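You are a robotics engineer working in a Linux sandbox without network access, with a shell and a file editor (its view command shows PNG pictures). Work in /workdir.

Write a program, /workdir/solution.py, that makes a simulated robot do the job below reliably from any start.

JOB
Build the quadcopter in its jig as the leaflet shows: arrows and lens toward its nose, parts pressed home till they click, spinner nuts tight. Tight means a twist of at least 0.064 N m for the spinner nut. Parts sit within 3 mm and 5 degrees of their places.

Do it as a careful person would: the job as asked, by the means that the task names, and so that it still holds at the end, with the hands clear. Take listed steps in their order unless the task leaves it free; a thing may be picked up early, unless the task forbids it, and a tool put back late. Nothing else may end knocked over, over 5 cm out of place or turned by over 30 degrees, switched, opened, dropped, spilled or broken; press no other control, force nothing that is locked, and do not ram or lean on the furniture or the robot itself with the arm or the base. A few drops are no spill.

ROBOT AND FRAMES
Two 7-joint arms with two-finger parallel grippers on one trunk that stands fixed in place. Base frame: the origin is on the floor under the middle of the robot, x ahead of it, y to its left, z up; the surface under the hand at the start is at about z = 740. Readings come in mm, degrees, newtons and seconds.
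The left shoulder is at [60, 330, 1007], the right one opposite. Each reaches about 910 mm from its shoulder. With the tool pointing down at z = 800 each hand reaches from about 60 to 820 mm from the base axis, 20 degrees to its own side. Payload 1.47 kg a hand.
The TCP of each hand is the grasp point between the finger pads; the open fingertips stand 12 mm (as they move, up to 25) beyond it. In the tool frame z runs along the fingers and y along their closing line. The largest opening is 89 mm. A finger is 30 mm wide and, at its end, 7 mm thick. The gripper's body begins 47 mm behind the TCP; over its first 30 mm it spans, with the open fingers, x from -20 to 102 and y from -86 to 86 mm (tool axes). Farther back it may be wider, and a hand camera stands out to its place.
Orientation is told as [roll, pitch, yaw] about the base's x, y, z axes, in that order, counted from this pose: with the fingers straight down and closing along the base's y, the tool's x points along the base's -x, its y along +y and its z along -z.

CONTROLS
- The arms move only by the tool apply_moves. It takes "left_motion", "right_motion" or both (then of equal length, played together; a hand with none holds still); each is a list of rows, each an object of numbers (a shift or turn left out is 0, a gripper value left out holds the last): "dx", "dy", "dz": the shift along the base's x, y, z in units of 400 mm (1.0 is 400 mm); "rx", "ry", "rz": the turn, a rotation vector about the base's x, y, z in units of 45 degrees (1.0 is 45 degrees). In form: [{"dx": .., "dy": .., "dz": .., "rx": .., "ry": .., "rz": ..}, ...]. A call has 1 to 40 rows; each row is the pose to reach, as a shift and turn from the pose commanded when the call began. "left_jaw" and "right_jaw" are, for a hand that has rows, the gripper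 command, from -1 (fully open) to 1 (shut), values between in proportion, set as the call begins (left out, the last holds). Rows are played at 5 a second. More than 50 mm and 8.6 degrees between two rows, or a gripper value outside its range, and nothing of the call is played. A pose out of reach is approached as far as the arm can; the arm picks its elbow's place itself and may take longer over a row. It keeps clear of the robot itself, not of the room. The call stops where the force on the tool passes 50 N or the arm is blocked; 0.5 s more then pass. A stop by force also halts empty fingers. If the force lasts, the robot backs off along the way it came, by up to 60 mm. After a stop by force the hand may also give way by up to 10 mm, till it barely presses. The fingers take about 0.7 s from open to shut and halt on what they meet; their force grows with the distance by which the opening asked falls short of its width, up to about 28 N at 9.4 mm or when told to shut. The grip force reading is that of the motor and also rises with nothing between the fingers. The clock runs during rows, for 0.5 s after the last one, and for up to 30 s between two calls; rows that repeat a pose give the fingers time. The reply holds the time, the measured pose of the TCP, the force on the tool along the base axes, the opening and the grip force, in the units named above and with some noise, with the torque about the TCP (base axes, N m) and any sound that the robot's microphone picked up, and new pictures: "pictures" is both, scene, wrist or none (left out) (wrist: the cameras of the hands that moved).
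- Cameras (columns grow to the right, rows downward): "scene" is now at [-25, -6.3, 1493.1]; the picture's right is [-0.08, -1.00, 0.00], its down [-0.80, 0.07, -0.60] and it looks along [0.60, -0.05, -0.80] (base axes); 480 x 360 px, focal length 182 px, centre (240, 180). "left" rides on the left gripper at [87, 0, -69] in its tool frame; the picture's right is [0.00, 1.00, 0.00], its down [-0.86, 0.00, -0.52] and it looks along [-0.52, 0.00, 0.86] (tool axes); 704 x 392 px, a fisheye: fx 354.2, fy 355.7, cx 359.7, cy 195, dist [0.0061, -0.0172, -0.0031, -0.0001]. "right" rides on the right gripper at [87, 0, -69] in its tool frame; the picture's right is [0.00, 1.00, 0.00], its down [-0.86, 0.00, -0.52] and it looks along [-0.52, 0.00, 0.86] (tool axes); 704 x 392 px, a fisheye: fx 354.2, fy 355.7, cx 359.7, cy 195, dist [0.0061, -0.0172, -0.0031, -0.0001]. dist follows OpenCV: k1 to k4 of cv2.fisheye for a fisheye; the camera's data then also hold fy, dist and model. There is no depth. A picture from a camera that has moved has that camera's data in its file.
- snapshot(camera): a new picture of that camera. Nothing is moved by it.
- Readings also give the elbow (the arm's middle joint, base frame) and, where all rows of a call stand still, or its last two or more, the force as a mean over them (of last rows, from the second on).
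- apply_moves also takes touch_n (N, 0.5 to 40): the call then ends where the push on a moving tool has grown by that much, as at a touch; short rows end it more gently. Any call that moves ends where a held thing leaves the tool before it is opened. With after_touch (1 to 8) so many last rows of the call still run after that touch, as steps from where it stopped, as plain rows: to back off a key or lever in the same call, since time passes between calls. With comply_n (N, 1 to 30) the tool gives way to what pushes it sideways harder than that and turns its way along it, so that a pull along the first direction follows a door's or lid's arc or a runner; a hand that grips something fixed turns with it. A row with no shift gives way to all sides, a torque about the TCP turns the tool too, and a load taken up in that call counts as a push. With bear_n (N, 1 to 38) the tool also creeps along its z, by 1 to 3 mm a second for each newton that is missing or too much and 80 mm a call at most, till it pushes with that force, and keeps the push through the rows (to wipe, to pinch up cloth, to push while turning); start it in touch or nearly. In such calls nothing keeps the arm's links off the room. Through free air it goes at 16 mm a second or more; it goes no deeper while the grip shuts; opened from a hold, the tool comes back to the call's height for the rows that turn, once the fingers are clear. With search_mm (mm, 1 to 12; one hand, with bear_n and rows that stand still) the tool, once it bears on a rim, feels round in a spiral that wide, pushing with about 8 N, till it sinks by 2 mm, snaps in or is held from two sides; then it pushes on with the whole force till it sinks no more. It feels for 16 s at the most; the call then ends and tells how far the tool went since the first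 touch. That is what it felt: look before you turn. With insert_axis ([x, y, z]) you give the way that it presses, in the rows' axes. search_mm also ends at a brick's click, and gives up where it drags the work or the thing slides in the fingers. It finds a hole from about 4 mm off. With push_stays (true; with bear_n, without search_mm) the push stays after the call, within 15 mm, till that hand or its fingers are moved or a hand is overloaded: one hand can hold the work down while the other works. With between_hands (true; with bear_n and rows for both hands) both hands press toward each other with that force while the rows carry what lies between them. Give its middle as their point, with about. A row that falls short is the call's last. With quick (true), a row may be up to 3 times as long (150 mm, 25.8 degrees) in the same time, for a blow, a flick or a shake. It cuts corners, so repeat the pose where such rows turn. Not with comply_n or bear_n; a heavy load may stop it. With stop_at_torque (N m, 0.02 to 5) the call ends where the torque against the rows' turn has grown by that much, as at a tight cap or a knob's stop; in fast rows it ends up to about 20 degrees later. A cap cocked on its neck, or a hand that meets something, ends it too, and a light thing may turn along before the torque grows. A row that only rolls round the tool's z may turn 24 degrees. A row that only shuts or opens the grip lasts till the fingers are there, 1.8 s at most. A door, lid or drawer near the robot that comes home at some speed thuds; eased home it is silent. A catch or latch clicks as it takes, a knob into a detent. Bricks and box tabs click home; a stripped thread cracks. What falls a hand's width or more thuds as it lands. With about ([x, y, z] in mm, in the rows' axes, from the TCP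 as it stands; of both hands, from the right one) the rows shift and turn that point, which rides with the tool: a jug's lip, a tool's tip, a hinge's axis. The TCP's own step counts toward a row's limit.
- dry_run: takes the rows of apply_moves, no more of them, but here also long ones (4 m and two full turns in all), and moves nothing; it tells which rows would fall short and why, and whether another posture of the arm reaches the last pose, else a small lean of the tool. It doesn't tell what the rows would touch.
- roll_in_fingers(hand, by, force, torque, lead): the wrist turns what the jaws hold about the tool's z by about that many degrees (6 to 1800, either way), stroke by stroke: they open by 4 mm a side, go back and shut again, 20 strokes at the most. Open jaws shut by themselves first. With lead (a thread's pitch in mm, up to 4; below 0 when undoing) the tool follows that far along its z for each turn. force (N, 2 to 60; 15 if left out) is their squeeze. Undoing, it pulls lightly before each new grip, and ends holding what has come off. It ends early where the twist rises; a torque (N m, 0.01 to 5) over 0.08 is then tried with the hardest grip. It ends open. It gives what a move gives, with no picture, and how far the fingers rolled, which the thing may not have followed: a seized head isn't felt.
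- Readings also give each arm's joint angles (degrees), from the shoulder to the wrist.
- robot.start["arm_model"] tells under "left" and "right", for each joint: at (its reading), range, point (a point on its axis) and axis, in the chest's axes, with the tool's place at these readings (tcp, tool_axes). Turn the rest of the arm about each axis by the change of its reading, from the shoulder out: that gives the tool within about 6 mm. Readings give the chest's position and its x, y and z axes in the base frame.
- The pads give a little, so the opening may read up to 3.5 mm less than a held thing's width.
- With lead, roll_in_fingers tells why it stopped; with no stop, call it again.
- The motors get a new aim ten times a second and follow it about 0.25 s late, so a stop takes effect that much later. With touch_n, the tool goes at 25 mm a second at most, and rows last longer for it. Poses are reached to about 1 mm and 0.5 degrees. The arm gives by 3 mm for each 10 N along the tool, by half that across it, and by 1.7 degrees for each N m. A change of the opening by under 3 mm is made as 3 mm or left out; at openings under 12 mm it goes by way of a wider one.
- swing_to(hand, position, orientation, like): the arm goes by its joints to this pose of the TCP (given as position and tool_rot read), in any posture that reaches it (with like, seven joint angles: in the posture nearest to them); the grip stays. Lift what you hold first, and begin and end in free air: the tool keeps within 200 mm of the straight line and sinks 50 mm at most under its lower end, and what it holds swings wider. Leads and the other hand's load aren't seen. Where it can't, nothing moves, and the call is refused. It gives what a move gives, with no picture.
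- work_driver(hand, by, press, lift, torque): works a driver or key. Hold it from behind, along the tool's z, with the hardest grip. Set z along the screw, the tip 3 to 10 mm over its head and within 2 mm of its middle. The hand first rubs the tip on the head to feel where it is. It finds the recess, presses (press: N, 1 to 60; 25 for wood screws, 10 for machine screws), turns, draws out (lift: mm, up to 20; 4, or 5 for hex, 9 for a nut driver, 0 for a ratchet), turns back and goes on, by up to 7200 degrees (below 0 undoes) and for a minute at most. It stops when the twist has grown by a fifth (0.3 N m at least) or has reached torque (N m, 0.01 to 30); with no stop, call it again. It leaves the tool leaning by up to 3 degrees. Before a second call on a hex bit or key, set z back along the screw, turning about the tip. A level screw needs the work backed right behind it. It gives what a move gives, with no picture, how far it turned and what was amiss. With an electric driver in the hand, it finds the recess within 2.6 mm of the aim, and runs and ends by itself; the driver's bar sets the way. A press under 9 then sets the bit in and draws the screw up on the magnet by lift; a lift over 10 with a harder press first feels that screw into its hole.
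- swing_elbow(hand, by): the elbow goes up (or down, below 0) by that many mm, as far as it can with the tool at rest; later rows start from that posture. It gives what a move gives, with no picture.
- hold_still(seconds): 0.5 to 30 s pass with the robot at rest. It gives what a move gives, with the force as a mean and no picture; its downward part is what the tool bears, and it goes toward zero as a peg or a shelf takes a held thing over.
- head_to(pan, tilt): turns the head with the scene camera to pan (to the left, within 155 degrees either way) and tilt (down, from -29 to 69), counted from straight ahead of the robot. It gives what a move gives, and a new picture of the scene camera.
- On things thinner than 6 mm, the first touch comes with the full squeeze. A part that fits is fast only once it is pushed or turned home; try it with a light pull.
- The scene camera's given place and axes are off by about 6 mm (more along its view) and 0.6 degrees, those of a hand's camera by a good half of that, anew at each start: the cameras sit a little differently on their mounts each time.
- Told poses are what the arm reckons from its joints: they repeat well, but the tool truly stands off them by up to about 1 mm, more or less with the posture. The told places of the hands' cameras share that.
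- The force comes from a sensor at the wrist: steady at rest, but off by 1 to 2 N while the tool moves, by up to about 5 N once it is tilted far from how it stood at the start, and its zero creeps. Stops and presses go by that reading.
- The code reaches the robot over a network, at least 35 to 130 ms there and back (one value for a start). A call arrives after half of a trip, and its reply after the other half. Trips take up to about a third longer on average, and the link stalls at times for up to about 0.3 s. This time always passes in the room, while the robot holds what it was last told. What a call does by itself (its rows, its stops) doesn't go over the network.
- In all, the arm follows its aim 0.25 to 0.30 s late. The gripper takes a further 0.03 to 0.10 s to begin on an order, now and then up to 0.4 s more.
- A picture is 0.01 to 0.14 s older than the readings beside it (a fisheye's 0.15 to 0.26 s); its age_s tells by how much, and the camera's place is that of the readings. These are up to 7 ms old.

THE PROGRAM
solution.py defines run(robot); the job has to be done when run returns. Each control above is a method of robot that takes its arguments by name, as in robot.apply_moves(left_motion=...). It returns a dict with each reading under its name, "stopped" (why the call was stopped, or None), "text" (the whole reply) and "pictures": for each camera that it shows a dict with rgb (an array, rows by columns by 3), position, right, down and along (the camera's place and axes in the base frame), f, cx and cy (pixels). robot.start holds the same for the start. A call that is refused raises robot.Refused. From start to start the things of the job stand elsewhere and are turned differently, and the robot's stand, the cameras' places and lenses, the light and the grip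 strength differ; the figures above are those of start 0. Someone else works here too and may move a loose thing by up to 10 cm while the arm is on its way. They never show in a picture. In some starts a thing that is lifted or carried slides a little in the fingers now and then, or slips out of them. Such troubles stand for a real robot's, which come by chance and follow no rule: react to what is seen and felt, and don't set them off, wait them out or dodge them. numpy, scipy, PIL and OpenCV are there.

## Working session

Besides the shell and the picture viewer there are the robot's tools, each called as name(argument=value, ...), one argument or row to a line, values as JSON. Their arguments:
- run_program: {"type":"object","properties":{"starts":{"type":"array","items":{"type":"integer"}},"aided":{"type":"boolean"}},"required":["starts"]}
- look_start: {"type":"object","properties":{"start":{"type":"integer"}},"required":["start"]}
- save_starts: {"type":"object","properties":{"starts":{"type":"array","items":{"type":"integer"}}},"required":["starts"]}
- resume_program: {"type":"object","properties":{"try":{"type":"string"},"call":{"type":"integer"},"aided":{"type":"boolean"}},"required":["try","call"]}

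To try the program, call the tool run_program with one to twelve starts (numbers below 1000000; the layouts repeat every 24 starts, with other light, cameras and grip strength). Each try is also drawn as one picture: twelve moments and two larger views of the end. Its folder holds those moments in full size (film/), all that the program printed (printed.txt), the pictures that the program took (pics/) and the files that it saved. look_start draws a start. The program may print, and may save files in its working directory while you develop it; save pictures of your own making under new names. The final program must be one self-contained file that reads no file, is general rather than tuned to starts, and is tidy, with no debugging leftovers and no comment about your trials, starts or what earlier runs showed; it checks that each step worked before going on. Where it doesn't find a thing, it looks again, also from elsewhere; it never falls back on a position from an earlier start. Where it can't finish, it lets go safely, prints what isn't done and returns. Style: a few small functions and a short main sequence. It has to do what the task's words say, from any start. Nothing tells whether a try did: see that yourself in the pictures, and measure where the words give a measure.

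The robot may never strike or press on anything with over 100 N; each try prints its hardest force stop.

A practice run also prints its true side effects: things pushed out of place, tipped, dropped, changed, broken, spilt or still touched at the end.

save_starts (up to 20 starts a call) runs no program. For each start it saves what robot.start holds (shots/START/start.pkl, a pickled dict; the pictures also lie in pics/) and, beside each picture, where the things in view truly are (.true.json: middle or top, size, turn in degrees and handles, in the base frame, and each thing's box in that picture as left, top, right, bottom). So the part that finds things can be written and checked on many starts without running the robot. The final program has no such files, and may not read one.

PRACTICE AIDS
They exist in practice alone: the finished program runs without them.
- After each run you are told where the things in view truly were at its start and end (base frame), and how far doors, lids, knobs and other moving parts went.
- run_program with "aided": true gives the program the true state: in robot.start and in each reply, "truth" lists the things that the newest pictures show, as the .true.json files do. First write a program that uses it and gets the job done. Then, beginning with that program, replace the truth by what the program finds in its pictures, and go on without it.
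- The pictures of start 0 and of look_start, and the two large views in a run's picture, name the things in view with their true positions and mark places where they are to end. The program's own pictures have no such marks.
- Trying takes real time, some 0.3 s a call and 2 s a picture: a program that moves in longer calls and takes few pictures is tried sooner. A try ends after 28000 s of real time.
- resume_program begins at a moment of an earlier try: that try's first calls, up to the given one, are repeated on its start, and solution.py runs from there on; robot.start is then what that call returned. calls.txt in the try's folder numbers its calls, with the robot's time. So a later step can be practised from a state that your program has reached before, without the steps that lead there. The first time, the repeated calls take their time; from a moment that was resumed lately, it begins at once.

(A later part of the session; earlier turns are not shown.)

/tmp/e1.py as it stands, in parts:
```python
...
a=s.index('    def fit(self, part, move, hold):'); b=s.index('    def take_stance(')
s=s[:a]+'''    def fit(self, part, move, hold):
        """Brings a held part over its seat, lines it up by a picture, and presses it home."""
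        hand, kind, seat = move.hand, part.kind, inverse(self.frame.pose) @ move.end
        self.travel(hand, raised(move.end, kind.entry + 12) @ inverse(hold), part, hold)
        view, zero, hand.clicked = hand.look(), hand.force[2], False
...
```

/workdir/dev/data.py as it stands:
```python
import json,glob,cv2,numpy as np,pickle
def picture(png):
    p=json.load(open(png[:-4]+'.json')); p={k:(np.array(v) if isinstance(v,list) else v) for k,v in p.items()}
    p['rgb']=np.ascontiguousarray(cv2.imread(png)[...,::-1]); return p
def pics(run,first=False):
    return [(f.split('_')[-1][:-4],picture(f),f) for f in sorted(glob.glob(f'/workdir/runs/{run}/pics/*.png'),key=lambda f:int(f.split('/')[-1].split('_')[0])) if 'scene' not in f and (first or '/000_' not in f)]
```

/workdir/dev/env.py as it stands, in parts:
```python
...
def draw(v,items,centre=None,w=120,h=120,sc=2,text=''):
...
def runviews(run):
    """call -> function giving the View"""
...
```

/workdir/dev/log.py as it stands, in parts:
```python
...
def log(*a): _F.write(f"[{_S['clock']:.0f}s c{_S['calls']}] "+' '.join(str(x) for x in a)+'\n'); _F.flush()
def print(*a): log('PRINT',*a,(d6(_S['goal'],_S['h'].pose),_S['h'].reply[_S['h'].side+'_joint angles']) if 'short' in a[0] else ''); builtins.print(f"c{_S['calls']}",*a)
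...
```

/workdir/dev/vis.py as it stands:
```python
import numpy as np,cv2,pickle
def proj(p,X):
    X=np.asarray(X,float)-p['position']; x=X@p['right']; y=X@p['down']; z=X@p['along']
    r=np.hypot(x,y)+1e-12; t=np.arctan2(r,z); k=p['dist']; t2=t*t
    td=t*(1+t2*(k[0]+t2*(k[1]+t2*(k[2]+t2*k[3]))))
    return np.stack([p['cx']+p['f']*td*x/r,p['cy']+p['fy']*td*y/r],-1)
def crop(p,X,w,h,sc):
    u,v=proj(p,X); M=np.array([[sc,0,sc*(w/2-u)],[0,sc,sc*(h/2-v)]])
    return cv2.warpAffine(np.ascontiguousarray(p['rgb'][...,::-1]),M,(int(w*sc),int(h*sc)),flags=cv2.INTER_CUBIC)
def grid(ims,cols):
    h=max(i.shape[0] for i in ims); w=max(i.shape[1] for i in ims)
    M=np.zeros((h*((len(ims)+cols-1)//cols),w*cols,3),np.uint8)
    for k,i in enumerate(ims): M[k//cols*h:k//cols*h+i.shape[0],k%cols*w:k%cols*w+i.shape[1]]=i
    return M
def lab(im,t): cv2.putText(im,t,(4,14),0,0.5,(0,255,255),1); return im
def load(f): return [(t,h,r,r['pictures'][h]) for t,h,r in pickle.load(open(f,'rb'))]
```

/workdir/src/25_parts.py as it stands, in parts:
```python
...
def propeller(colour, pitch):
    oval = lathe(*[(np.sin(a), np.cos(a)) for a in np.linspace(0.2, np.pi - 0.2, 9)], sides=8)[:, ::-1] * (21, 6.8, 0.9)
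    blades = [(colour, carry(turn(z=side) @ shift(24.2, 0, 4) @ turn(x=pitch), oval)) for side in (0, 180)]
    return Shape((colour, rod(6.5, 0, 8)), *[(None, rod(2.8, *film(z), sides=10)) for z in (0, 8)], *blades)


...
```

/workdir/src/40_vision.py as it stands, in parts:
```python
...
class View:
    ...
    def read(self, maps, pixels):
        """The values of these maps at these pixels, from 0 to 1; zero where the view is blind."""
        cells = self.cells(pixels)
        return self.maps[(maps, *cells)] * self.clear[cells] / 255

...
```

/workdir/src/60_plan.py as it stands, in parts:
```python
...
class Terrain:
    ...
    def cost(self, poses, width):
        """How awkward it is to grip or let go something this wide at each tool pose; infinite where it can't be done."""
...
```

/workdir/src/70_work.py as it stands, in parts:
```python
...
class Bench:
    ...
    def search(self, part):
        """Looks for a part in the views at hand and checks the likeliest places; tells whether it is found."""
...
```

```bash
cd /workdir; dev/lg 046_start98 685 720 230 | head -40; echo; dev/lg 046_start80 520 560 230 | head -30
```

```text
c701] examine False green propeller@[539 -517.7 744.2] tilt0 0.13 truth[541 -563 872] yaw173.0 tilt144
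c701] examine False green propeller@[519.4 -512.2 752.6] tilt90 0.14 truth[541 -563 872] yaw173.0 tilt144
c701] examine False green propeller@[516.5 -511.8 752.6] tilt90 0.13 truth[541 -563 872] yaw173.0 tilt144
c703] examine False green propeller@[397 -518 752.6] tilt90 0.08 truth[407 -583 868] yaw163.0 tilt147
c714] examine True green propeller@[381.1 -634.8 752.6] tilt90 0.41 truth[730 -154 792] yaw-139.0 tilt0
c714] examine True green propeller@[545.5 -628.4 752.6] tilt90 0.47 truth[730 -154 792] yaw-139.0 tilt0
c714] examine True green propeller@[544.7 -628.1 752.6] tilt90 0.47 truth[730 -154 792] yaw-139.0 tilt0
c714] examine True green propeller@[381 -634.7 752.6] tilt90 0.42 truth[730 -154 792] yaw-139.0 tilt0
c714] INSTALL green propeller@[544.7 -628.1 752.6] tilt90 seat [66 -74 48] call 712
c714] move set_down green propeller@[544.7 -628.1 752.6] tilt90 right lean 30>30 w8 cost5.3 end [430 -324 746.6] tilt90 tip [4.3 2.5 4 ]
c715] PRINT Trying the green propeller again: no clear way was found for the right hand 
c715] INSTALL green propeller@[544.7 -628.1 752.6] tilt90 seat [66 -74 48] call 713
c715] move set_down green propeller@[544.7 -628.1 752.6] tilt90 right lean 30>30 w8 cost5.6 end [430 -324 746.6] tilt90 tip [4.3 2.5 4 ]
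c716] PRINT Trying the green propeller again: no clear way was found for the right hand 
c716] INSTALL green propeller@[544.7 -628.1 752.6] tilt90 seat [66 -74 48] call 714
c716] move set_down green propeller@[544.7 -628.1 752.6] tilt90 right lean 30>30 w8 cost6.5 end [430 -324 746.6] tilt90 tip [4.3 2.5 4 ]
c717] PRINT Trying the green propeller again: no clear way was found for the right hand 
c717] INSTALL green propeller@[544.7 -628.1 752.6] tilt90 seat [66 -74 48] call 715
c717] move set_down green propeller@[544.7 -628.1 752.6] tilt90 right lean 30>30 w8 cost8.0 end [430 -324 746.6] tilt90 tip [4.3 2.5 4 ]
c718] PRINT Trying the green propeller again: no clear way was found for the right hand 
c718] INSTALL green propeller@[544.7 -628.1 752.6] tilt90 seat [66 -74 48] call 716
c718] move set_down green propeller@[544.7 -628.1 752.6] tilt90 right lean 30>30 w8 cost10.1 end [430 -324 746.6] tilt90 tip [4.3 2.5 4 ]
c719] PRINT Trying the green propeller again: no clear way was found for the right hand 
c719] INSTALL green propeller@[544.7 -628.1 752.6] tilt90 seat [66 -74 48] call 717
c719] move set_down green propeller@[544.7 -628.1 752.6] tilt90 right lean 30>30 w8 cost12.8 end [430 -324 746.6] tilt90 tip [4.3 2.5 4 ]
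c720] PRINT Trying the green propeller again: no clear way was found for the right hand 
c720] INSTALL green propeller@[544.7 -628.1 752.6] tilt90 seat [66 -74 48] call 718
c720] move set_down green propeller@[544.7 -628.1 752.6] tilt90 right lean 30>30 w8 cost16.1 end [430 -324 746.6] tilt90 tip [4.3 2.5 4 ]

c520] feel True [434.2 0.3 771.5] F[-1 -0.1 0.1] w1.3
c521] withdraw; from aim [-219.8 150.2 -30.9]
c523] set True pink propeller@[409.3 2.9 746.5] tilt90 0.73 rival 0.73 truth[409 3 747] yaw-179.0 tilt91
c523] INSTALL green propeller@[604.6 -206.9 752.7] tilt38 seat [-66 74 48] call 521
c523] move set_down green propeller@[604.6 -206.9 752.7] tilt38 right lean 0>0 w68 cost10.7 end [408.2 121.7 744.6] tilt38 tip [7.8 5 0.7]
c526] sight [0.2 -0.4 0 0 0 0 ] 0.63 green propeller@[604.8 -207.3 752.7] tilt38 truth[604 -207 753] yaw-80.0 tilt34
c531] feel False [601.5 -199.7 767.4] F[-0.7 -0.6 -0.5] w77.9
c532] close True 68.0 [606.5 -187.6 771.6] F[8.9 13.5 -0.3] w17.6
c533] STOP right the force on the tool passed its limit at 50 N (the readings [606.3 -187.4 771.9] [4.2 0.8 -4 ] 17.6
c534] STOP right the force on the tool passed its limit at 50 N (the readings [606.2 -187.3 772.1] [2.7 0.5 -3.1] 17.6
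c535] feel True [606.2 -187.3 772.1] F[0.2 -0.2 -0.5] w17.6
c535] withdraw; from aim [4.7 12.2 -25 ]
c537] PRINT Trying the green propeller again: the right arm was stopped: stopped in row 2 (right hand): the force on the tool passed its limit at 50 N (the readings are from after the stop); the commanded pose is now the measured 
c546] examine True green propeller@[549.8 -172.7 750.2] tilt1 0.72 truth[550 -173 750] yaw-5.0 tilt180
c546] INSTALL green propeller@[549.8 -172.7 750.2] tilt1 seat [-66 74 48] call 544
c546] move set_down green propeller@[549.8 -172.7 750.2] tilt1 left lean 1>0 w13 cost1.7 end [370 -100 740.2] tilt0 tip [24 0 1]
c553] sight [-0.3 0.3 0 0 0 0 ] 0.80 green propeller@[549.5 -172.4 750.2] tilt1 truth[550 -173 750] yaw-5.0 tilt180
c556] feel False [524.9 -170.9 772.4] F[-0.2 0.3 0 ] w23.1
c557] close True 13.0 [525.3 -171.1 774.2] F[-0.2 1 2.5] w1.7
```

```bash
cd /workdir; dev/lg 046_start81 388 700 200 | grep -v "INSTALL\|withdraw" | head -70
```

```text
c388] press ((16, 20, 24), np.float64(0.1)) {} True (20, np.float64(20.2)) [559.8 20.3 800.2] F[2.6 -0.6 1.9] w19.2
c390] move fit deck@[565.9 189.8 755.6] tilt0 left lean 0>0 w50 cost0.6 end [626.3 19.6 793.5] tilt0 tip [0 0 -4.5]
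c395] sight [0.2 0.1 0 0 0 0 ] 0.94 deck@[566.1 189.8 755.6] tilt0 
c400] feel False [566.2 189.7 768.9] F[-0.2 -0.2 0.2] w60.0
c401] close True 50.0 [566.2 189.7 769.1] F[-0.3 -0.2 0.1] w50.1
c410] STOP left the held thing left the tool; the commanded pose is now the [596.6 160.5 838.4] [0.2 0.2 0 ] 0.0
c410] PRINT Trying the deck again: it has slid in the fingers 
c419] examine True deck@[598.4 152.8 751.4] tilt14 0.89 
c419] move set_down antenna@[713.2 173.6 746.9] tilt86 left lean 4>4 w16 cost1.1 end [461.5 211.9 744.9] tilt86 tip [4 0 45]
c423] sight [0.1 0.2 0 0 0 0.1] 0.81 antenna@[713.3 173.8 746.9] tilt86 
c428] feel False [701.4 165.9 769.3] F[0.2 -0.2 0.1] w26.4
c429] close True 16.0 [701.3 166.1 769.1] F[0.1 -0.3 -0.1] w15.6
c436] feel True [468.9 254.5 768.7] F[0 -0.6 0.1] w15.6
c439] set True antenna@[466.2 239.9 746.9] tilt86 0.79 rival 0.79 
c439] PUSH deck@[598.4 152.8 751.4] tilt14 left [693.2 154.8 767.7] [0 -0.1 -1 ] [-55 0 0]
c443] feel False [692.9 154.8 767.7] F[0.1 -0.5 -0.2] w0.0
c444] feel False [637.8 154.9 768.3] F[-0.1 -0.7 -0.5] w0.0
c454] examine True deck@[559.3 144.1 750.8] tilt13 0.77 
c454] PUSH deck@[559.3 144.1 750.8] tilt13 left [473.8 108.8 767.6] [0.1 -0.5 -0.8] [47.6 27.5 0 ]
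c458] feel False [473.5 108.7 767.3] F[0 -0.1 0 ] w0.0
c459] feel False [521.6 136.8 768.1] F[-0.1 -0.6 2.4] w0.0
c469] examine True deck@[592.7 158.5 752.2] tilt17 0.82 
c469] move set_down deck@[592.7 158.5 752.2] tilt17 right lean 10>10 w52 cost8.8 end [350.2 120.7 747.4] tilt17 tip [-7.2 1.7 -3.1]
c476] sight [-0.1 -0.2 0 0 0 0 ] 1.04 deck@[592.6 158.3 752.2] tilt17 truth[593 159 753] yaw-86.0 tilt17
c481] feel True [594.9 160.1 771.3] F[0.1 -1 1.2] w61.5
c483] PRINT Trying the deck again: the fingers did not get hold of it 
c495] examine True deck@[592.7 158.5 752 ] tilt17 0.81 truth[593 159 753] yaw-86.0 tilt17
c495] move set_down deck@[592.7 158.5 752 ] tilt17 left lean 10>10 w52 cost8.9 end [349.9 120.7 747.4] tilt17 tip [7.1 1.6 -3.1]
c499] sight [0.1 0.3 0 0 0 0.1] 0.93 deck@[592.8 158.7 752 ] tilt17 truth[593 159 753] yaw-86.0 tilt17
c503] feel True [591 158.7 773.1] F[-0.1 -0.2 1 ] w62.1
c505] PRINT Trying the deck again: the fingers did not get hold of it 
c513] examine True deck@[592.6 158.6 752.5] tilt17 0.82 truth[593 159 753] yaw-86.0 tilt17
c513] move set_down deck@[592.6 158.6 752.5] tilt17 left lean 20>20 w52 cost9.0 end [349.9 120.7 747.4] tilt17 tip [7.8 0.6 -1.3]
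c517] sight [0.3 0.3 0 0 0 0.2] 0.93 deck@[592.9 158.9 752.5] tilt17 truth[593 159 753] yaw-86.0 tilt17
c519] feel True [595.5 159.1 774.6] F[0 -0.4 0.8] w62.1
c521] PRINT Trying the deck again: the fingers did not get hold of it 
c530] examine True deck@[592.7 158.6 752.6] tilt17 0.83 truth[593 159 753] yaw-86.0 tilt17
c530] move set_down deck@[592.7 158.6 752.6] tilt17 right lean 10>10 w52 cost9.1 end [350.2 120.7 747.4] tilt17 tip [-7.1 1.8 -3.1]
c537] sight [-0.1 -0.3 0 0 0 0 ] 1.00 deck@[592.6 158.3 752.6] tilt17 truth[593 159 753] yaw-86.0 tilt17
c542] feel True [595.4 159.9 771.2] F[0 -1.2 1.4] w61.5
c544] PRINT Trying the deck again: the fingers did not get hold of it 
c556] examine True deck@[592.7 158.5 752.4] tilt17 0.83 truth[593 159 753] yaw-86.0 tilt17
c556] move set_down deck@[592.7 158.5 752.4] tilt17 left lean 30>30 w52 cost9.6 end [349.9 120.7 747.4] tilt17 tip [7.7 -0.4 0.9]
c562] sight [0.2 0.3 0 0 0 0.2] 0.82 deck@[592.9 158.9 752.4] tilt17 truth[593 159 753] yaw-86.0 tilt17
c564] feel True [601 159.7 775.8] F[0.4 -0.4 0.9] w62.1
c566] PRINT Trying the deck again: the fingers did not get hold of it 
c575] examine True deck@[592.7 158.6 752.3] tilt17 0.83 truth[593 159 753] yaw-86.0 tilt17
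c575] move set_down deck@[592.7 158.6 752.3] tilt17 right lean 10>10 w52 cost10.0 end [350.2 120.7 747.4] tilt17 tip [-7.1 1.8 -3.1]
c582] sight [-0.1 -0.3 0 0 0 0 ] 1.04 deck@[592.6 158.2 752.3] tilt17 truth[593 159 753] yaw-86.0 tilt17
c587] feel True [594.9 159.5 771 ] F[0.9 -0.1 -0.5] w61.5
c589] PRINT Trying the deck again: the fingers did not get hold of it 
c601] examine True deck@[592.7 158.5 752.3] tilt17 0.82 truth[593 159 753] yaw-86.0 tilt17
c601] move set_down deck@[592.7 158.5 752.3] tilt17 left lean 0>0 w52 cost10.1 end [349.9 -79.3 747.3] tilt17 tip [0 2 -4.2]
c604] sight [0.1 0.3 0 0 0 0.1] 0.97 deck@[592.8 158.8 752.3] tilt17 truth[593 159 753] yaw-86.0 tilt17
c609] feel True [592.6 159.7 771.1] F[0.3 -0.2 1.4] w62.1
c611] PRINT Trying the deck again: the fingers did not get hold of it 
c619] examine True deck@[592.7 158.5 752.5] tilt17 0.82 truth[593 159 753] yaw-86.0 tilt17
c619] move set_down deck@[592.7 158.5 752.5] tilt17 left lean 20>20 w60 cost10.3 end [349.9 120.7 747.3] tilt17 tip [1.3 1.5 -1 ]
c623] sight [0.2 0.5 0 0 0 0.2] 0.85 deck@[592.9 158.9 752.5] tilt17 truth[593 159 753] yaw-86.0 tilt17
c628] feel True [600.5 162.4 772.9] F[0.5 -0.7 0.9] w64.8
c630] PRINT Trying the deck again: the fingers did not get hold of it 
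c639] examine True deck@[592.7 158.6 752.3] tilt17 0.81 truth[593 159 753] yaw-86.0 tilt17
c639] move set_down deck@[592.7 158.6 752.3] tilt17 left lean 30>30 w52 cost10.6 end [349.9 120.7 747.3] tilt17 tip [7.7 -0.4 1 ]
c645] sight [0.1 0.3 0 0 0 0.2] 0.86 deck@[592.7 158.8 752.3] tilt17 truth[593 159 753] yaw-86.0 tilt17
c647] feel True [600.4 159.8 775.6] F[0.2 -0.4 2.1] w62.1
c649] PRINT Trying the deck again: the fingers did not get hold of it 
c658] examine True deck@[592.8 158.4 752.5] tilt17 0.82 truth[593 159 753] yaw-86.0 tilt17
c658] move set_down deck@[592.8 158.4 752.5] tilt17 right lean 20>20 w58 cost10.4 end [350.4 120.6 747.5] tilt17 tip [-12.5 -1.6 -0.9]
c665] sight [-0.2 -0.1 0 0 0 0 ] 0.97 deck@[592.6 158.3 752.5] tilt17 truth[593 159 753] yaw-86.0 tilt17
c667] feel False [598.3 160.2 767.5] F[0.9 -0.7 0.2] w68.1
```

```bash
cd /workdir; dev/lg 046_start98 655 701 230 | head -30; cat dev/env.py | head -60
```

```text
c667] examine False green propeller@[872.4 -170.5 752.6] tilt90 0.39 truth[730 -154 792] yaw-139.0 tilt0
c667] examine False green propeller@[872.7 -170.2 752.6] tilt90 0.39 truth[730 -154 792] yaw-139.0 tilt0
c667] examine False green propeller@[681.2 -316.6 759.5] tilt31 0.29 truth[730 -154 792] yaw-139.0 tilt0
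c701] examine False green propeller@[539 -517.7 744.2] tilt0 0.13 truth[541 -563 872] yaw173.0 tilt144
c701] examine False green propeller@[519.4 -512.2 752.6] tilt90 0.14 truth[541 -563 872] yaw173.0 tilt144
c701] examine False green propeller@[516.5 -511.8 752.6] tilt90 0.13 truth[541 -563 872] yaw173.0 tilt144
import sys,glob,time,pickle,json,os; sys.path.insert(0,'/workdir/dev')
os.environ['OPENBLAS_NUM_THREADS']='1'
for f in sorted(glob.glob('/workdir/src/*.py')): exec(compile(open(f).read(),f,'exec'))
cv2.setNumThreads(1)
from vis import grid,lab,load
from data import pics,picture
np.set_printoptions(precision=2,suppress=True,linewidth=200,legacy='1.25')
class FakeHand:
    def __init__(s,side,mount=None): s.side=side; s.mount=np.eye(4) if mount is None else mount; s.lens=shift(86.7,0,-68.8)@turn(y=-31.14)@turn(z=90); s.cast=None; s.opening=89; s.offset=LEVEL
def castof(P):
    A=np.array([p['rgb'][20:240:4,100:600:4] for p in P]).reshape(-1,3).astype('f')+1; return np.median(A/A.mean(1,keepdims=True),0)
def m6(M): return np.r_[M[:3,3],turn_between(np.eye(4),M)]
def draw(v,items,centre=None,w=120,h=120,sc=2,text=''):
    u,vv=v.pixels(np.eye(4),np.array(centre,float)) if centre is not None else (352,196)
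    if centre is None: w,h=704,392
    M=np.array([[sc,0,sc*(w/2-u)],[0,sc,sc*(h/2-vv)]])
    im=cv2.warpAffine(np.ascontiguousarray(v.picture['rgb'][...,::-1]),M,(int(w*sc),int(h*sc)),flags=cv2.INTER_CUBIC)
    im=np.clip(im.astype('f')*max(1,210/max(30,np.percentile(im,99))),0,255).astype('u1')
    for sh,pose in items:
        for q in v.outline(sh,pose)[1]@M[:,:2].T+M[:,2]: cv2.circle(im,(int(q[0]*16),int(q[1]*16)),10,(255,255,0),-1,cv2.LINE_AA,4)
    return lab(im,text)
def truths(n): return json.load(open(f'/workdir/shots/{n%24}/pics/000_scene.true.json'))['things']
def runviews(run):
    """call -> function giving the View"""
    F={tuple(np.round(json.load(open(f))['position'],1)):f[:-5]+'.png' for f in sorted(glob.glob(f'/workdir/runs/{run}/pics/*.json')) if 'true' not in f}
    S=glob.glob(f'/workdir/runs/{run}/state_*'); O=pickle.load(open(S[0],'rb')).get('offsets',{}) if S else {}
    K=np.array(list(F)); names=list(F.values()); out={}
    for c,s,meta,op,pose,mount,cast,lens in pickle.load(open(f'/workdir/runs/{run}/views.pkl','rb')):
        def make(s=s,meta=meta,op=op,pose=pose,mount=mount,cast=cast,lens=lens):
            h=FakeHand(s,mount); h.offset=O.get(s,LEVEL); h.cast,h.lens,h.pose,h.opening=cast,lens,pose,op
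            return View(h,dict(meta,rgb=picture(names[np.linalg.norm(K-meta['position'],axis=1).argmin()])['rgb']),op)
        out[c]=make
    return out
def state(run,call):
    c=max(k for k in [int(f.split('_')[-1][:-4]) for f in glob.glob(f'/workdir/runs/{run}/state_*')] if k<=call)
    d=pickle.load(open(f'/workdir/runs/{run}/state_{c}.pkl','rb')); b=Builder.__new__(Builder); b.hands=[]
    for side,(mount,cast,lens,load) in zip(SHOULDERS,d['hands']):
        h=FakeHand(side,mount); h.offset=d.get('offsets',{}).get(side,LEVEL); h.cast,h.lens=cast,lens; h.aim=h.pose=h.home=shift(*SHOULDERS[side])@shift(290)@OUTWARD; b.hands.append(h)
    b.frame,b.clutter,b.bounds,b.parts,b.views=Thing(FRAME,d['frame']),d['clutter'],d['frame'][:3,3]+KIT_AREA,[],[]; b.fixtures=[b.frame,Thing(JIG,d['frame']),Thing(RACK,d['rack'])]
    b.leaflets=d.get('leaflets',np.zeros((0,3)))
    for name,pose,seat,tumbled,lost in d['parts']:
        p=Thing(KINDS[name].shape,pose,KINDS[name]); p.seat,p.tumbled,p.lost=seat,tumbled,lost; b.parts.append(p)
    return b
def terms(v,shape,pose):
    _,pixels,normals,colours,ends=v.outline(shape,pose); F=shape.faces(v.eye(pose)); sh=v.shows(pose,F[0])
    T=[(pixels,edge_map(normals),1+ends,0.5),(pixels+3.5*normals,colours,ends,-0.3),*(v.mirror_terms if shape is NUT else v.paint_terms)(shape,pose,*(c[sh] for c in F))]
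    return np.array([w*(v.read(np.broadcast_to(m,len(at)),at)*s).sum()/max(s.sum(),2) for at,m,s,w in T])
def surveyed(run):
    """the state after stock-taking and all views"""
    b=state(run,10**6) if glob.glob(f'/workdir/runs/{run}/state_*') else None
    R=runviews(run); P=pics(run); H={}
    for c,f in R.items():
        v=f(); H[v.hand.side]=v.hand
    if b:
        for h in b.hands: H[h.side]=h
    return b,[View(H[s],p,89) for s,p,f in P]
```

```bash
cd /workdir; rm -f v/a.png; dev/lg 046_start98 600 667 230 | tail -22; cat > dev/q9.py <<'E'
exec(open('/workdir/dev/env.py').read())
# full or cropped views: [(run,call)] or [(run,call,x,y,z)]
ims=[]
for run,c,*p in eval(sys.argv[1]):
    R=runviews(run); k=min(R,key=lambda k:abs(k-c)); v=R[k]()
    ims.append(draw(v,[],p,w=234,h=170,sc=2.2,text=f'{run} {k}') if p else cv2.resize(draw(v,[],sc=1,text=f'{run} {k}'),(515,374*1)))
cv2.imwrite('v/a.png',grid(ims,3))
E
python dev/q9.py "[('046_start81',419,598,152,751),('046_start81',476,592,158,752),('046_start81',499,592,158,752),('046_start80',526,604,-207,752),('046_start80',537),('046_start98',640)]"
```

```text
c611] examine False green propeller@[504.7 -635.2 744.2] tilt0 0.24 truth[550 -581 854] yaw-93.0 tilt158
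c611] examine False green propeller@[504.4 -635.3 744.2] tilt0 0.24 truth[550 -581 854] yaw-93.0 tilt158
c616] examine False green propeller@[931.7 -622.2 744.2] tilt0 0.12 truth[920 -577 872] yaw-111.0 tilt165
c616] examine False green propeller@[410.2 -600.2 752.6] tilt90 0.14 truth[920 -577 872] yaw-111.0 tilt165
c650] examine False green propeller@[924.5 -624.4 760.2] tilt0 0.15 truth[899 -617 902] yaw-142.0 tilt148
c650] examine False green propeller@[925.2 -624.6 760.2] tilt0 0.15 truth[899 -617 902] yaw-142.0 tilt148
c667] examine False green propeller@[872.4 -170.5 752.6] tilt90 0.39 truth[730 -154 792] yaw-139.0 tilt0
c667] examine False green propeller@[872.7 -170.2 752.6] tilt90 0.39 truth[730 -154 792] yaw-139.0 tilt0
c667] examine False green propeller@[681.2 -316.6 759.5] tilt31 0.29 truth[730 -154 792] yaw-139.0 tilt0
```

View /workdir/v/a.png

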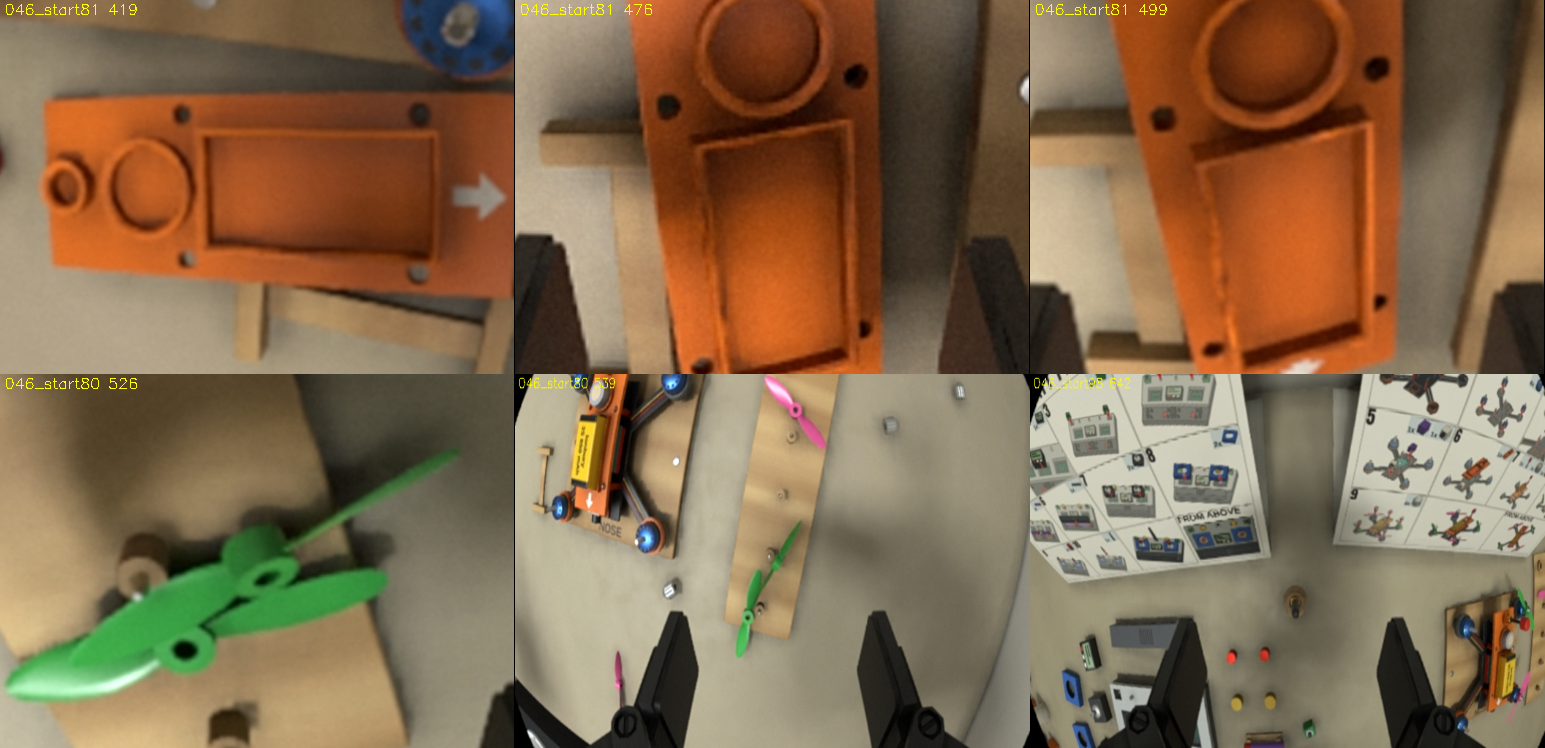

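```bash
cd /workdir; dev/lg 046_start98 540 611 230 | tail -16
```

```text
c545] move set_down green propeller@[579.9 -292.8 750.2] tilt0 right lean 5>5 w13 cost1.9 end [450 -180 740.2] tilt0 tip [32.2 0 1.7]
c548] sight [-0.1 0.2 0 0 0 0.1] 0.83 green propeller@[579.8 -292.6 750.2] tilt0 truth[579 -292 750] yaw-120.0 tilt0
c553] feel False [565 -318.7 772.9] F[0.4 -0.6 0 ] w22.8
c554] close False 13.0 [565.4 -318.4 774.8] F[-1.3 -0.4 4.1] w0.0
c554] withdraw; from aim [-0.6 -2.1 -28.1]
c556] PRINT Trying the green propeller again: the fingers did not get hold of it 
c561] examine False green propeller@[669.4 -433.9 744.2] tilt0 0.22 truth[677 -483 864] yaw-179.0 tilt144
c561] examine False green propeller@[645.7 -432.8 746.7] tilt46 0.18 truth[677 -483 864] yaw-179.0 tilt144
c561] examine False green propeller@[642.2 -433.4 746.5] tilt129 0.18 truth[677 -483 864] yaw-179.0 tilt144
c563] examine False green propeller@[530.9 -446.4 752.6] tilt90 0.09 truth[558 -506 864] yaw176.0 tilt147
c597] examine False green propeller@[516.9 -514.2 752.6] tilt90 0.14 truth[500 -557 884] yaw171.0 tilt146
c597] examine False green propeller@[539.2 -519.6 744.2] tilt0 0.15 truth[500 -557 884] yaw171.0 tilt146
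c597] examine False green propeller@[429.2 -526.9 750.2] tilt0 0.12 truth[500 -557 884] yaw171.0 tilt146
c597] examine False green propeller@[599.9 -525.2 750.2] tilt0 0.15 truth[500 -557 884] yaw171.0 tilt146
c611] examine False green propeller@[504.7 -635.2 744.2] tilt0 0.24 truth[550 -581 854] yaw-93.0 tilt158
c611] examine False green propeller@[504.4 -635.3 744.2] tilt0 0.24 truth[550 -581 854] yaw-93.0 tilt158
```

```bash
cd /workdir; rm -f v/a.png; python dev/q9.py "[('046_start98',548),('046_start98',559),('046_start98',597)]"
```

```text
(no output)
```

View /workdir/v/a.png

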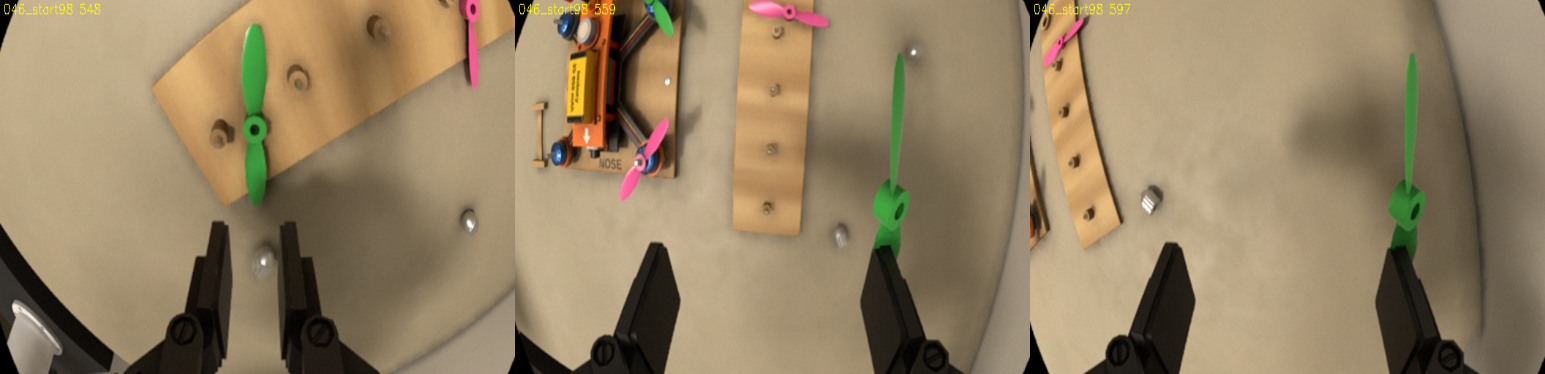

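```bash
cd /workdir; cat > dev/q10.py <<'E'
import re,glob,sys,numpy as np,collections
num=lambda s:np.array([float(x) for x in re.findall(r'-?\d+\.?\d*',s)])
n=collections.Counter()
for f in sorted(sum([glob.glob(f'runs/{r}_*/log.txt') for r in sys.argv[1:]],[])):
    cur=None
    for l in open(f):
        m=re.search(r'c(\d+)\]  move (\w+) (\w+) propeller@(\[.*?\]) tilt(\d+) (\w+) lean (\d+)>(\d+) w(\d+) cost([\d.]+).*tilt(\d+) tip (\[.*\])',l)
        if m: cur=m; continue
        if ' move ' in l: cur=None
        if cur and ' close ' in l:
            tip=num(cur[12]); w=int(cur[9]); op=float(l.split('w')[-1]); blade=abs(tip[0])>16
            n[(cur[2],w,blade)]+=1
            if blade or w not in (8,13): print(f[5:16],cur[1],cur[2],'z',num(cur[4])[2],'tilt',cur[5],'>',cur[11],'lean',cur[7],'w',w,tip,'->',op,l.split('] F')[1].split(' w')[0])
            cur=None
print(n)
E
python dev/q10.py 041 042 044 045 046
```

```text
041_start14 689 set_down z 750.2 tilt 0 > 0 lean 0 w 13 [24.  0.  1.] -> 0.7 [0.3 0.1 7.8]
041_start14 759 set_down z 750.2 tilt 0 > 0 lean 0 w 13 [24.  0.  1.] -> 1.1 [0.7 0.6 1.5]
041_start14 864 set_down z 750.3 tilt 2 > 0 lean 2 w 13 [29. -0.  1.] -> 1.1 [0.2 0.1 7.6]
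041_start14 943 set_down z 750.2 tilt 0 > 0 lean 0 w 13 [24.  0.  1.] -> 1.1 [-0.4  0.3  6.6]
041_start20 643 set_down z 750.2 tilt 0 > 0 lean 0 w 13 [24.  0.  1.] -> 1.1 [-1.2 -0.4  6.5]
042_start37 705 set_down z 750.2 tilt 0 > 0 lean 0 w 13 [29. -0.  1.] -> 1.2 [0.2 0.3 7.6]
042_start37 734 set_down z 748.5 tilt 1 > 0 lean 5 w 13 [32.1 -0.   3.7] -> 0.8 [-0.8  0.6  6.5]
042_start37 788 set_down z 750.2 tilt 0 > 0 lean 0 w 13 [24.  0.  1.] -> 1.6 [0.2 0.1 6.8]
042_start37 855 set_down z 750.2 tilt 0 > 0 lean 0 w 13 [29.  0.  1.] -> 1.6 [-2.6 -0.1  9.5]
042_start37 876 set_down z 751.4 tilt 88 > 90 lean 2 w 4 [28. -3.  4.] -> 1.2 [-0.1  0.6  0.7]
042_start40 483 set_down z 750.2 tilt 0 > 0 lean 0 w 13 [32.  0.  1.] -> 1.2 [ 0.4 -0.9  5.5]
042_start43 566 set_down z 750.2 tilt 0 > 0 lean 0 w 13 [24.  0.  1.] -> 2.4 [-2.9 -0.4  9. ]
044_start60 614 set_down z 750.2 tilt 0 > 0 lean 0 w 13 [29. -0.  1.] -> 1.3 [-0.5  0.1  5.3]
044_start61 526 set_down z 750.2 tilt 0 > 0 lean 0 w 13 [29. -0.  1.] -> 1.2 [-0.2 -0.1  7.5]
044_start61 591 set_down z 750.2 tilt 0 > 0 lean 0 w 13 [29.  0.  1.] -> 1.2 [-2.4 -0.3  7.9]
044_start61 779 set_down z 750.2 tilt 0 > 0 lean 0 w 13 [29.  0.  1.] -> 1.2 [-0.9 -0.6  8.3]
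044_start65 646 set_down z 750.2 tilt 0 > 0 lean 0 w 13 [29.  0.  1.] -> 1.4 [-1.8 -2.2 11.4]
044_start65 696 set_down z 750.2 tilt 0 > 0 lean 0 w 13 [24.  0.  1.] -> 1.4 [-0.6 -0.4  9.7]
044_start65 762 set_down z 750.2 tilt 0 > 0 lean 0 w 13 [24.  0.  1.] -> 1.4 [-0.7  0.8  8.4]
044_start66 691 set_down z 750.2 tilt 0 > 0 lean 0 w 13 [24.  0.  1.] -> 1.4 [-0.1 -0.7  6.5]
044_start67 576 set_down z 750.2 tilt 0 > 0 lean 0 w 13 [24.  0.  1.] -> 1.1 [-1.1  0.3  2.6]
044_start69 552 set_down z 750.2 tilt 0 > 0 lean 0 w 13 [24.  0.  1.] -> 1.2 [1.2 0.5 5.3]
044_start69 611 set_down z 750.2 tilt 0 > 0 lean 0 w 13 [29.  0.  1.] -> 0.7 [0.5 0.7 8. ]
044_start70 550 set_down z 750.2 tilt 0 > 0 lean 0 w 13 [24.  0.  1.] -> 1.4 [-0.8  0.2  6.8]
044_start70 602 set_down z 750.2 tilt 0 > 0 lean 0 w 13 [24.  0.  1.] -> 1.4 [0.2 0.4 5.2]
045_start72 571 set_down z 752.6 tilt 90 > 90 lean 0 w 4 [28.  5.  4.] -> 1.3 [-0.3  0.3 -0.3]
045_start72 636 set_down z 750.2 tilt 0 > 0 lean 0 w 13 [32. -0.  1.] -> 1.3 [0.3 0.2 6.6]
045_start72 700 set_down z 750.2 tilt 0 > 0 lean 0 w 13 [24.  0.  1.] -> 1.6 [-0.6  1.5  4.3]
045_start73 654 set_down z 750.2 tilt 0 > 0 lean 0 w 13 [24.  0.  1.] -> 1.1 [-0.9 -0.5  2.7]
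045_start74 747 set_down z 750.2 tilt 0 > 0 lean 0 w 13 [24.  0.  1.] -> 0.8 [-0.1 -0.4  7.7]
045_start74 816 set_down z 750.2 tilt 0 > 0 lean 0 w 13 [29.  0.  1.] -> 2.0 [-3.   0.6  9.6]
045_start74 961 set_down z 750.2 tilt 0 > 0 lean 0 w 13 [24.  0.  1.] -> 0.8 [ 0.1 -0.4  7.1]
045_start75 605 set_down z 754.7 tilt 92 > 90 lean 2 w 4 [33. -5.  4.] -> 1.2 [0.3 1.2 0.7]
045_start75 668 set_down z 752.6 tilt 90 > 90 lean 0 w 4 [33.  5.  4.] -> 1.2 [-0.1  0.4  0.3]
045_start75 846 set_down z 750.2 tilt 0 > 0 lean 0 w 13 [32.  0.  1.] -> 1.2 [0.6 1.1 3.2]
045_start76 567 set_down z 750.2 tilt 1 > 0 lean 1 w 13 [29. -0.  1.] -> 1.1 [1.1 1.6 6.7]
045_start76 675 set_down z 750.2 tilt 0 > 0 lean 0 w 13 [29. -0.  1.] -> 1.1 [-0.5  0.3  8.2]
045_start77 528 set_down z 750.2 tilt 0 > 0 lean 0 w 13 [29. -0.  1.] -> 1.2 [ 0.6 -0.2  6.1]
045_start77 622 set_down z 750.2 tilt 0 > 0 lean 0 w 13 [29.  0.  1.] -> 1.2 [ 0.1 -0.3  6.9]
045_start78 572 set_down z 750.2 tilt 0 > 0 lean 0 w 13 [29.  0.  1.] -> 1.2 [ 0.6 -0.5  6.9]
045_start78 660 set_down z 750.2 tilt 1 > 0 lean 1 w 13 [24.  0.  1.] -> 1.2 [-0.5  1.2  1.4]
045_start87 679 set_down z 750.2 tilt 0 > 0 lean 0 w 13 [24.  0.  1.] -> 1.2 [-1.7 -0.2  7.7]
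045_start87 780 set_down z 750.2 tilt 0 > 0 lean 0 w 13 [24.  0.  1.] -> 1.2 [-3.5 -0.4  8.7]
046_start79 487 set_down z 750.2 tilt 0 > 0 lean 0 w 13 [32. -0.  1.] -> 0.8 [-1.7 -0.3  6.5]
046_start79 586 set_down z 750.2 tilt 0 > 0 lean 0 w 13 [24.  0.  1.] -> 1.1 [-1.2 -0.7  6.9]
046_start80 501 set_down z 750.2 tilt 0 > 0 lean 0 w 13 [24.  0.  1.] -> 1.3 [-0.9 -0.3  5.7]
046_start80 523 set_down z 752.7 tilt 38 > 38 lean 0 w 68 [7.8 5.  0.7] -> 17.6 [ 8.9 13.5 -0.3]
046_start80 546 set_down z 750.2 tilt 1 > 0 lean 1 w 13 [24.  0.  1.] -> 1.7 [-0.2  1.   2.5]
046_start81 852 set_down z 750.2 tilt 0 > 0 lean 0 w 13 [24.  0.  1.] -> 1.2 [0.  0.8 6.3]
046_start81 870 set_down z 750.2 tilt 1 > 0 lean 1 w 13 [24.  0.  1.] -> 1.2 [ 0.6 -0.2 -0.9]
046_start81 926 set_down z 750.2 tilt 0 > 0 lean 0 w 13 [29.  0.  1.] -> 1.2 [1.6 0.5 7.8]
046_start82 614 set_down z 750.2 tilt 0 > 0 lean 0 w 13 [24.  0.  1.] -> 1.2 [0.8 1.2 3.4]
046_start83 561 set_down z 752.6 tilt 90 > 90 lean 0 w 4 [28.  5.  4.] -> 1.2 [ 0.6 -0.1  1.6]
046_start83 615 set_down z 750.2 tilt 0 > 0 lean 0 w 13 [24.  0.  1.] -> 1.2 [0.1 1.  6.5]
046_start83 671 set_down z 750.2 tilt 0 > 0 lean 0 w 13 [29. -0.  1.] -> 1.2 [-0.3 -0.2  4.7]
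046_start95 530 set_down z 750.2 tilt 0 > 0 lean 0 w 13 [24.  0.  1.] -> 1.0 [-0.6 -0.9  7.4]
046_start95 598 set_down z 750.2 tilt 0 > 0 lean 0 w 13 [24.  0.  1.] -> 1.0 [-0.5 -0.6  3.8]
046_start95 677 set_down z 750.2 tilt 0 > 0 lean 0 w 13 [29. -0.  1.] -> 1.0 [-1.  -0.6  6.1]
046_start97 616 set_down z 750.2 tilt 0 > 0 lean 0 w 13 [24.  0.  1.] -> 1.0 [ 0.9 -0.2  4. ]
046_start98 491 set_down z 750.2 tilt 0 > 0 lean 0 w 13 [29. -0.  1.] -> 1.2 [ 0.  -1.   7.2]
046_start98 545 set_down z 750.2 tilt 0 > 0 lean 5 w 13 [32.2  0.   1.7] -> 0.0 [-1.3 -0.4  4.1]
Counter({('fit', 13, np.False_): 115, ('set_down', 13, np.True_): 55, ('set_down', 8, np.False_): 55, ('set_down', 4, np.True_): 5, ('set_down', 13, np.False_): 5, ('set_down', 68, np.False_): 1})
```

```bash
cd /workdir; cat > dev/q11.py <<'E'
import re,glob,sys,numpy as np
for f in sorted(sum([glob.glob(f'runs/{r}_*/log.txt') for r in sys.argv[1:]],[])):
    L=open(f).read().split('\n'); fr=[l for l in L if '] frame [' in l][-1].split('frame [')[1].split()[:2]; fr=np.array(fr,float)
    for i,l in enumerate(L):
        if 'PRINT' in l and ('slipped out' in l or 'left the tool' in l or 'slid' in l):
            mv=[x for x in L[:i] if ' move ' in x][-1]; cl=[x for x in L[:i] if ' close ' in x][-1]; st=[x for x in L[max(0,i-4):i] if 'STOP' in x]
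            ex=[x for x in L[i:i+12] if 'examine True' in x or 'INSTALL' in x]
            g=lambda s,k=0:(lambda v:(v-np.r_[fr,740]).round().astype(int))(np.array(re.findall(r'\[\s*(-?\d+\.\d*)\s+(-?\d+\.\d*)\s+(-?\d+\.\d*)\s*\]',s)[k],float))
            c=lambda s:int(re.search(r' c(\d+)\]',s)[1])
            print(f[5:16],c(l),re.search(r'move (\w+) ([a-z ]+)@',mv).group(1,2),'slid' if 'slid' in l else '','from',g(mv),'to',g(mv,1),'+calls',c(l)-c(cl),'stop',g(st[0]) if st else '-','found',g(ex[0]) if ex else None,re.search('tilt\d+',ex[0])[0] if ex else '', c(ex[0])-c(l) if ex else '')
E
python dev/q11.py 041 042 044 045 046 2>&1 | tr -s ' '
```

```text
/workdir/dev/q11.py:10: SyntaxWarning: invalid escape sequence '\d'
 print(f[5:16],c(l),re.search(r'move (\w+) ([a-z ]+)@',mv).group(1,2),'slid' if 'slid' in l else '','from',g(mv),'to',g(mv,1),'+calls',c(l)-c(cl),'stop',g(st[0]) if st else '-','found',g(ex[0]) if ex else None,re.search('tilt\d+',ex[0])[0] if ex else '', c(ex[0])-c(l) if ex else '')
Traceback (most recent call last):
 File "/workdir/dev/q11.py", line 3, in <module>
 L=open(f).read().split('\n'); fr=[l for l in L if '] frame [' in l][-1].split('frame [')[1].split()[:2]; fr=np.array(fr,float)
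 ~~~~~~~~~~~~~~~~~~~~~~~~~~~~~~~~~~^^^^
IndexError: list index out of range
```

```bash
cd /workdir; sed -i "s/fr=\[l for l in L if '\] frame \[' in l\]\[-1\].split('frame \[')\[1\].split()\[:2\]/fr=([l for l in L if '] frame [' in l] or ['frame [640 0'])[-1].split('frame [')[1].split()[:2]/; s/re.search('tilt/re.search(r'tilt/" dev/q11.py; python dev/q11.py 041 042 044 045 046 2>&1 | tr -s ' '
```

```text
041_start14 385 ('fit', 'receiver') from [-234 80 9] to [50 0 28] +calls 2 stop [-196 59 82] found [-181 74 11] tilt90 10
041_start14 546 ('fit', 'antenna') slid from [-163 -406 7] to [68 0 59] +calls 15 stop [-138 -411 51] found [-183 -402 7] tilt86 11
041_start14 579 ('fit', 'antenna') slid from [-183 -402 7] to [68 0 59] +calls 15 stop - found [-183 -402 7] tilt86 0
041_start14 603 ('fit', 'antenna') slid from [-183 -402 7] to [68 0 59] +calls 15 stop - found [-183 -401 7] tilt86 0
041_start14 639 ('fit', 'battery') from [ 65 145 11] to [-6 0 59] +calls 1 stop [ 71 146 56] found [ 68 141 11] tilt0 9
041_start14 844 ('fit', 'green propeller') from [ -75 -215 10] to [-66 74 48] +calls 2 stop [ -77 -226 82] found [ -96 -195 10] tilt178 11
041_start14 845 ('fit', 'green propeller') from [ -75 -215 10] to [-66 74 48] +calls 3 stop [ -77 -226 82] found [ -96 -195 10] tilt178 10
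041_start14 1001 ('fit', 'pink propeller') from [-260 34 4] to [66 74 48] +calls 3 stop [-121 2 123] found [-147 14 5] tilt180 9
041_start20 508 ('fit', 'antenna') slid from [-244 13 7] to [68 0 58] +calls 17 stop - found [-244 12 7] tilt86 0
041_start20 534 ('fit', 'antenna') slid from [-244 12 7] to [68 0 58] +calls 17 stop - found [-244 12 7] tilt86 0
041_start20 1061 ('set_down', 'nut') from [ 192 -385 8] to [-261 -91 8] +calls 3 stop [ 35 -160 140] found [158 -99 7] tilt49 11
042_start37 221 ('fit', 'motor') slid from [-242 0 18] to [66 74 27] +calls 17 stop - found [-242 0 18] tilt0 0
042_start37 314 ('set_down', 'speed controller') from [130 137 4] to [-145 260 0] +calls 2 stop [126 135 52] found [132 137 4] tilt0 9
042_start37 510 ('fit', 'receiver') slid from [-156 50 9] to [50 0 27] +calls 18 stop - found [-156 50 9] tilt0 0
042_start37 717 ('set_down', 'pink propeller') from [ -23 -207 10] to [-125 -360 0] +calls 3 stop [ -24 -237 82] found [ -39 -212 9] tilt179 9
042_start37 866 ('set_down', 'green propeller') from [ -66 -198 10] to [-125 -360 0] +calls 2 stop - found [ -66 -202 11] tilt88 10
044_start61 234 ('set_down', 'motor') from [-213 -354 12] to [-246 -96 4] +calls 4 stop [-229 -210 61] found [-237 -180 18] tilt0 13
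044_start65 863 ('fit', 'nut') from [-176 -106 9] to [-66 -74 61] +calls 4 stop [-125 -106 104] found [ -58 -107 11] tilt47 13
044_start66 1047 ('fit', 'nut') from [-209 -64 9] to [66 74 59] +calls 24 stop [65 73 88] found [104 93 8] tilt90 10
044_start67 504 ('fit', 'antenna') slid from [ 13 -450 7] to [68 0 58] +calls 13 stop - found [ 16 -451 7] tilt86 0
044_start69 896 ('fit', 'nut') from [-205 -120 16] to [ 66 -74 60] +calls 28 stop [ 66 -74 88] found [ 75 -32 21] tilt32 14
045_start73 345 ('fit', 'flight controller') slid from [-253 172 4] to [ 0 0 40] +calls 17 stop - found [-253 172 4] tilt0 0
045_start75 255 ('fit', 'motor') from [-223 -216 18] to [ 66 -74 29] +calls 3 stop [-132 -202 72] found [-191 -221 12] tilt90 13
045_start76 223 ('set_down', 'motor') from [ 247 -310 12] to [-208 -149 12] +calls 4 stop [ -22 -172 73] found [ -88 -109 12] tilt90 9
045_start87 532 ('fit', 'antenna') slid from [-198 118 7] to [68 0 58] +calls 15 stop - found [-199 119 7] tilt86 0
046_start81 410 ('fit', 'deck') slid from [-48 170 16] to [12 0 54] +calls 9 stop [-18 141 98] found [-16 133 11] tilt14 9
046_start81 673 ('set_down', 'deck') from [-22 139 12] to [-264 101 8] +calls 5 stop - found [-139 55 11] tilt4 11
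046_start81 861 ('set_down', 'pink propeller') from [ 68 -187 10] to [-204 0 0] +calls 3 stop [ 73 -164 82] found [ 101 -176 10] tilt1 9
046_start82 668 ('fit', 'pink propeller') from [-209 15 4] to [66 74 48] +calls 3 stop [-164 1 120] found [-148 -16 7] tilt90 10
046_start95 953 ('set_down', 'nut') from [-206 -93 8] to [-206 -90 2] +calls 4 stop [-223 -86 65] found [-165 -33 8] tilt90 14
046_start97 698 ('set_down', 'nut') from [-178 -156 8] to [-213 -151 2] +calls 5 stop [-201 -150 62] found [-142 -200 8] tilt90 11
```

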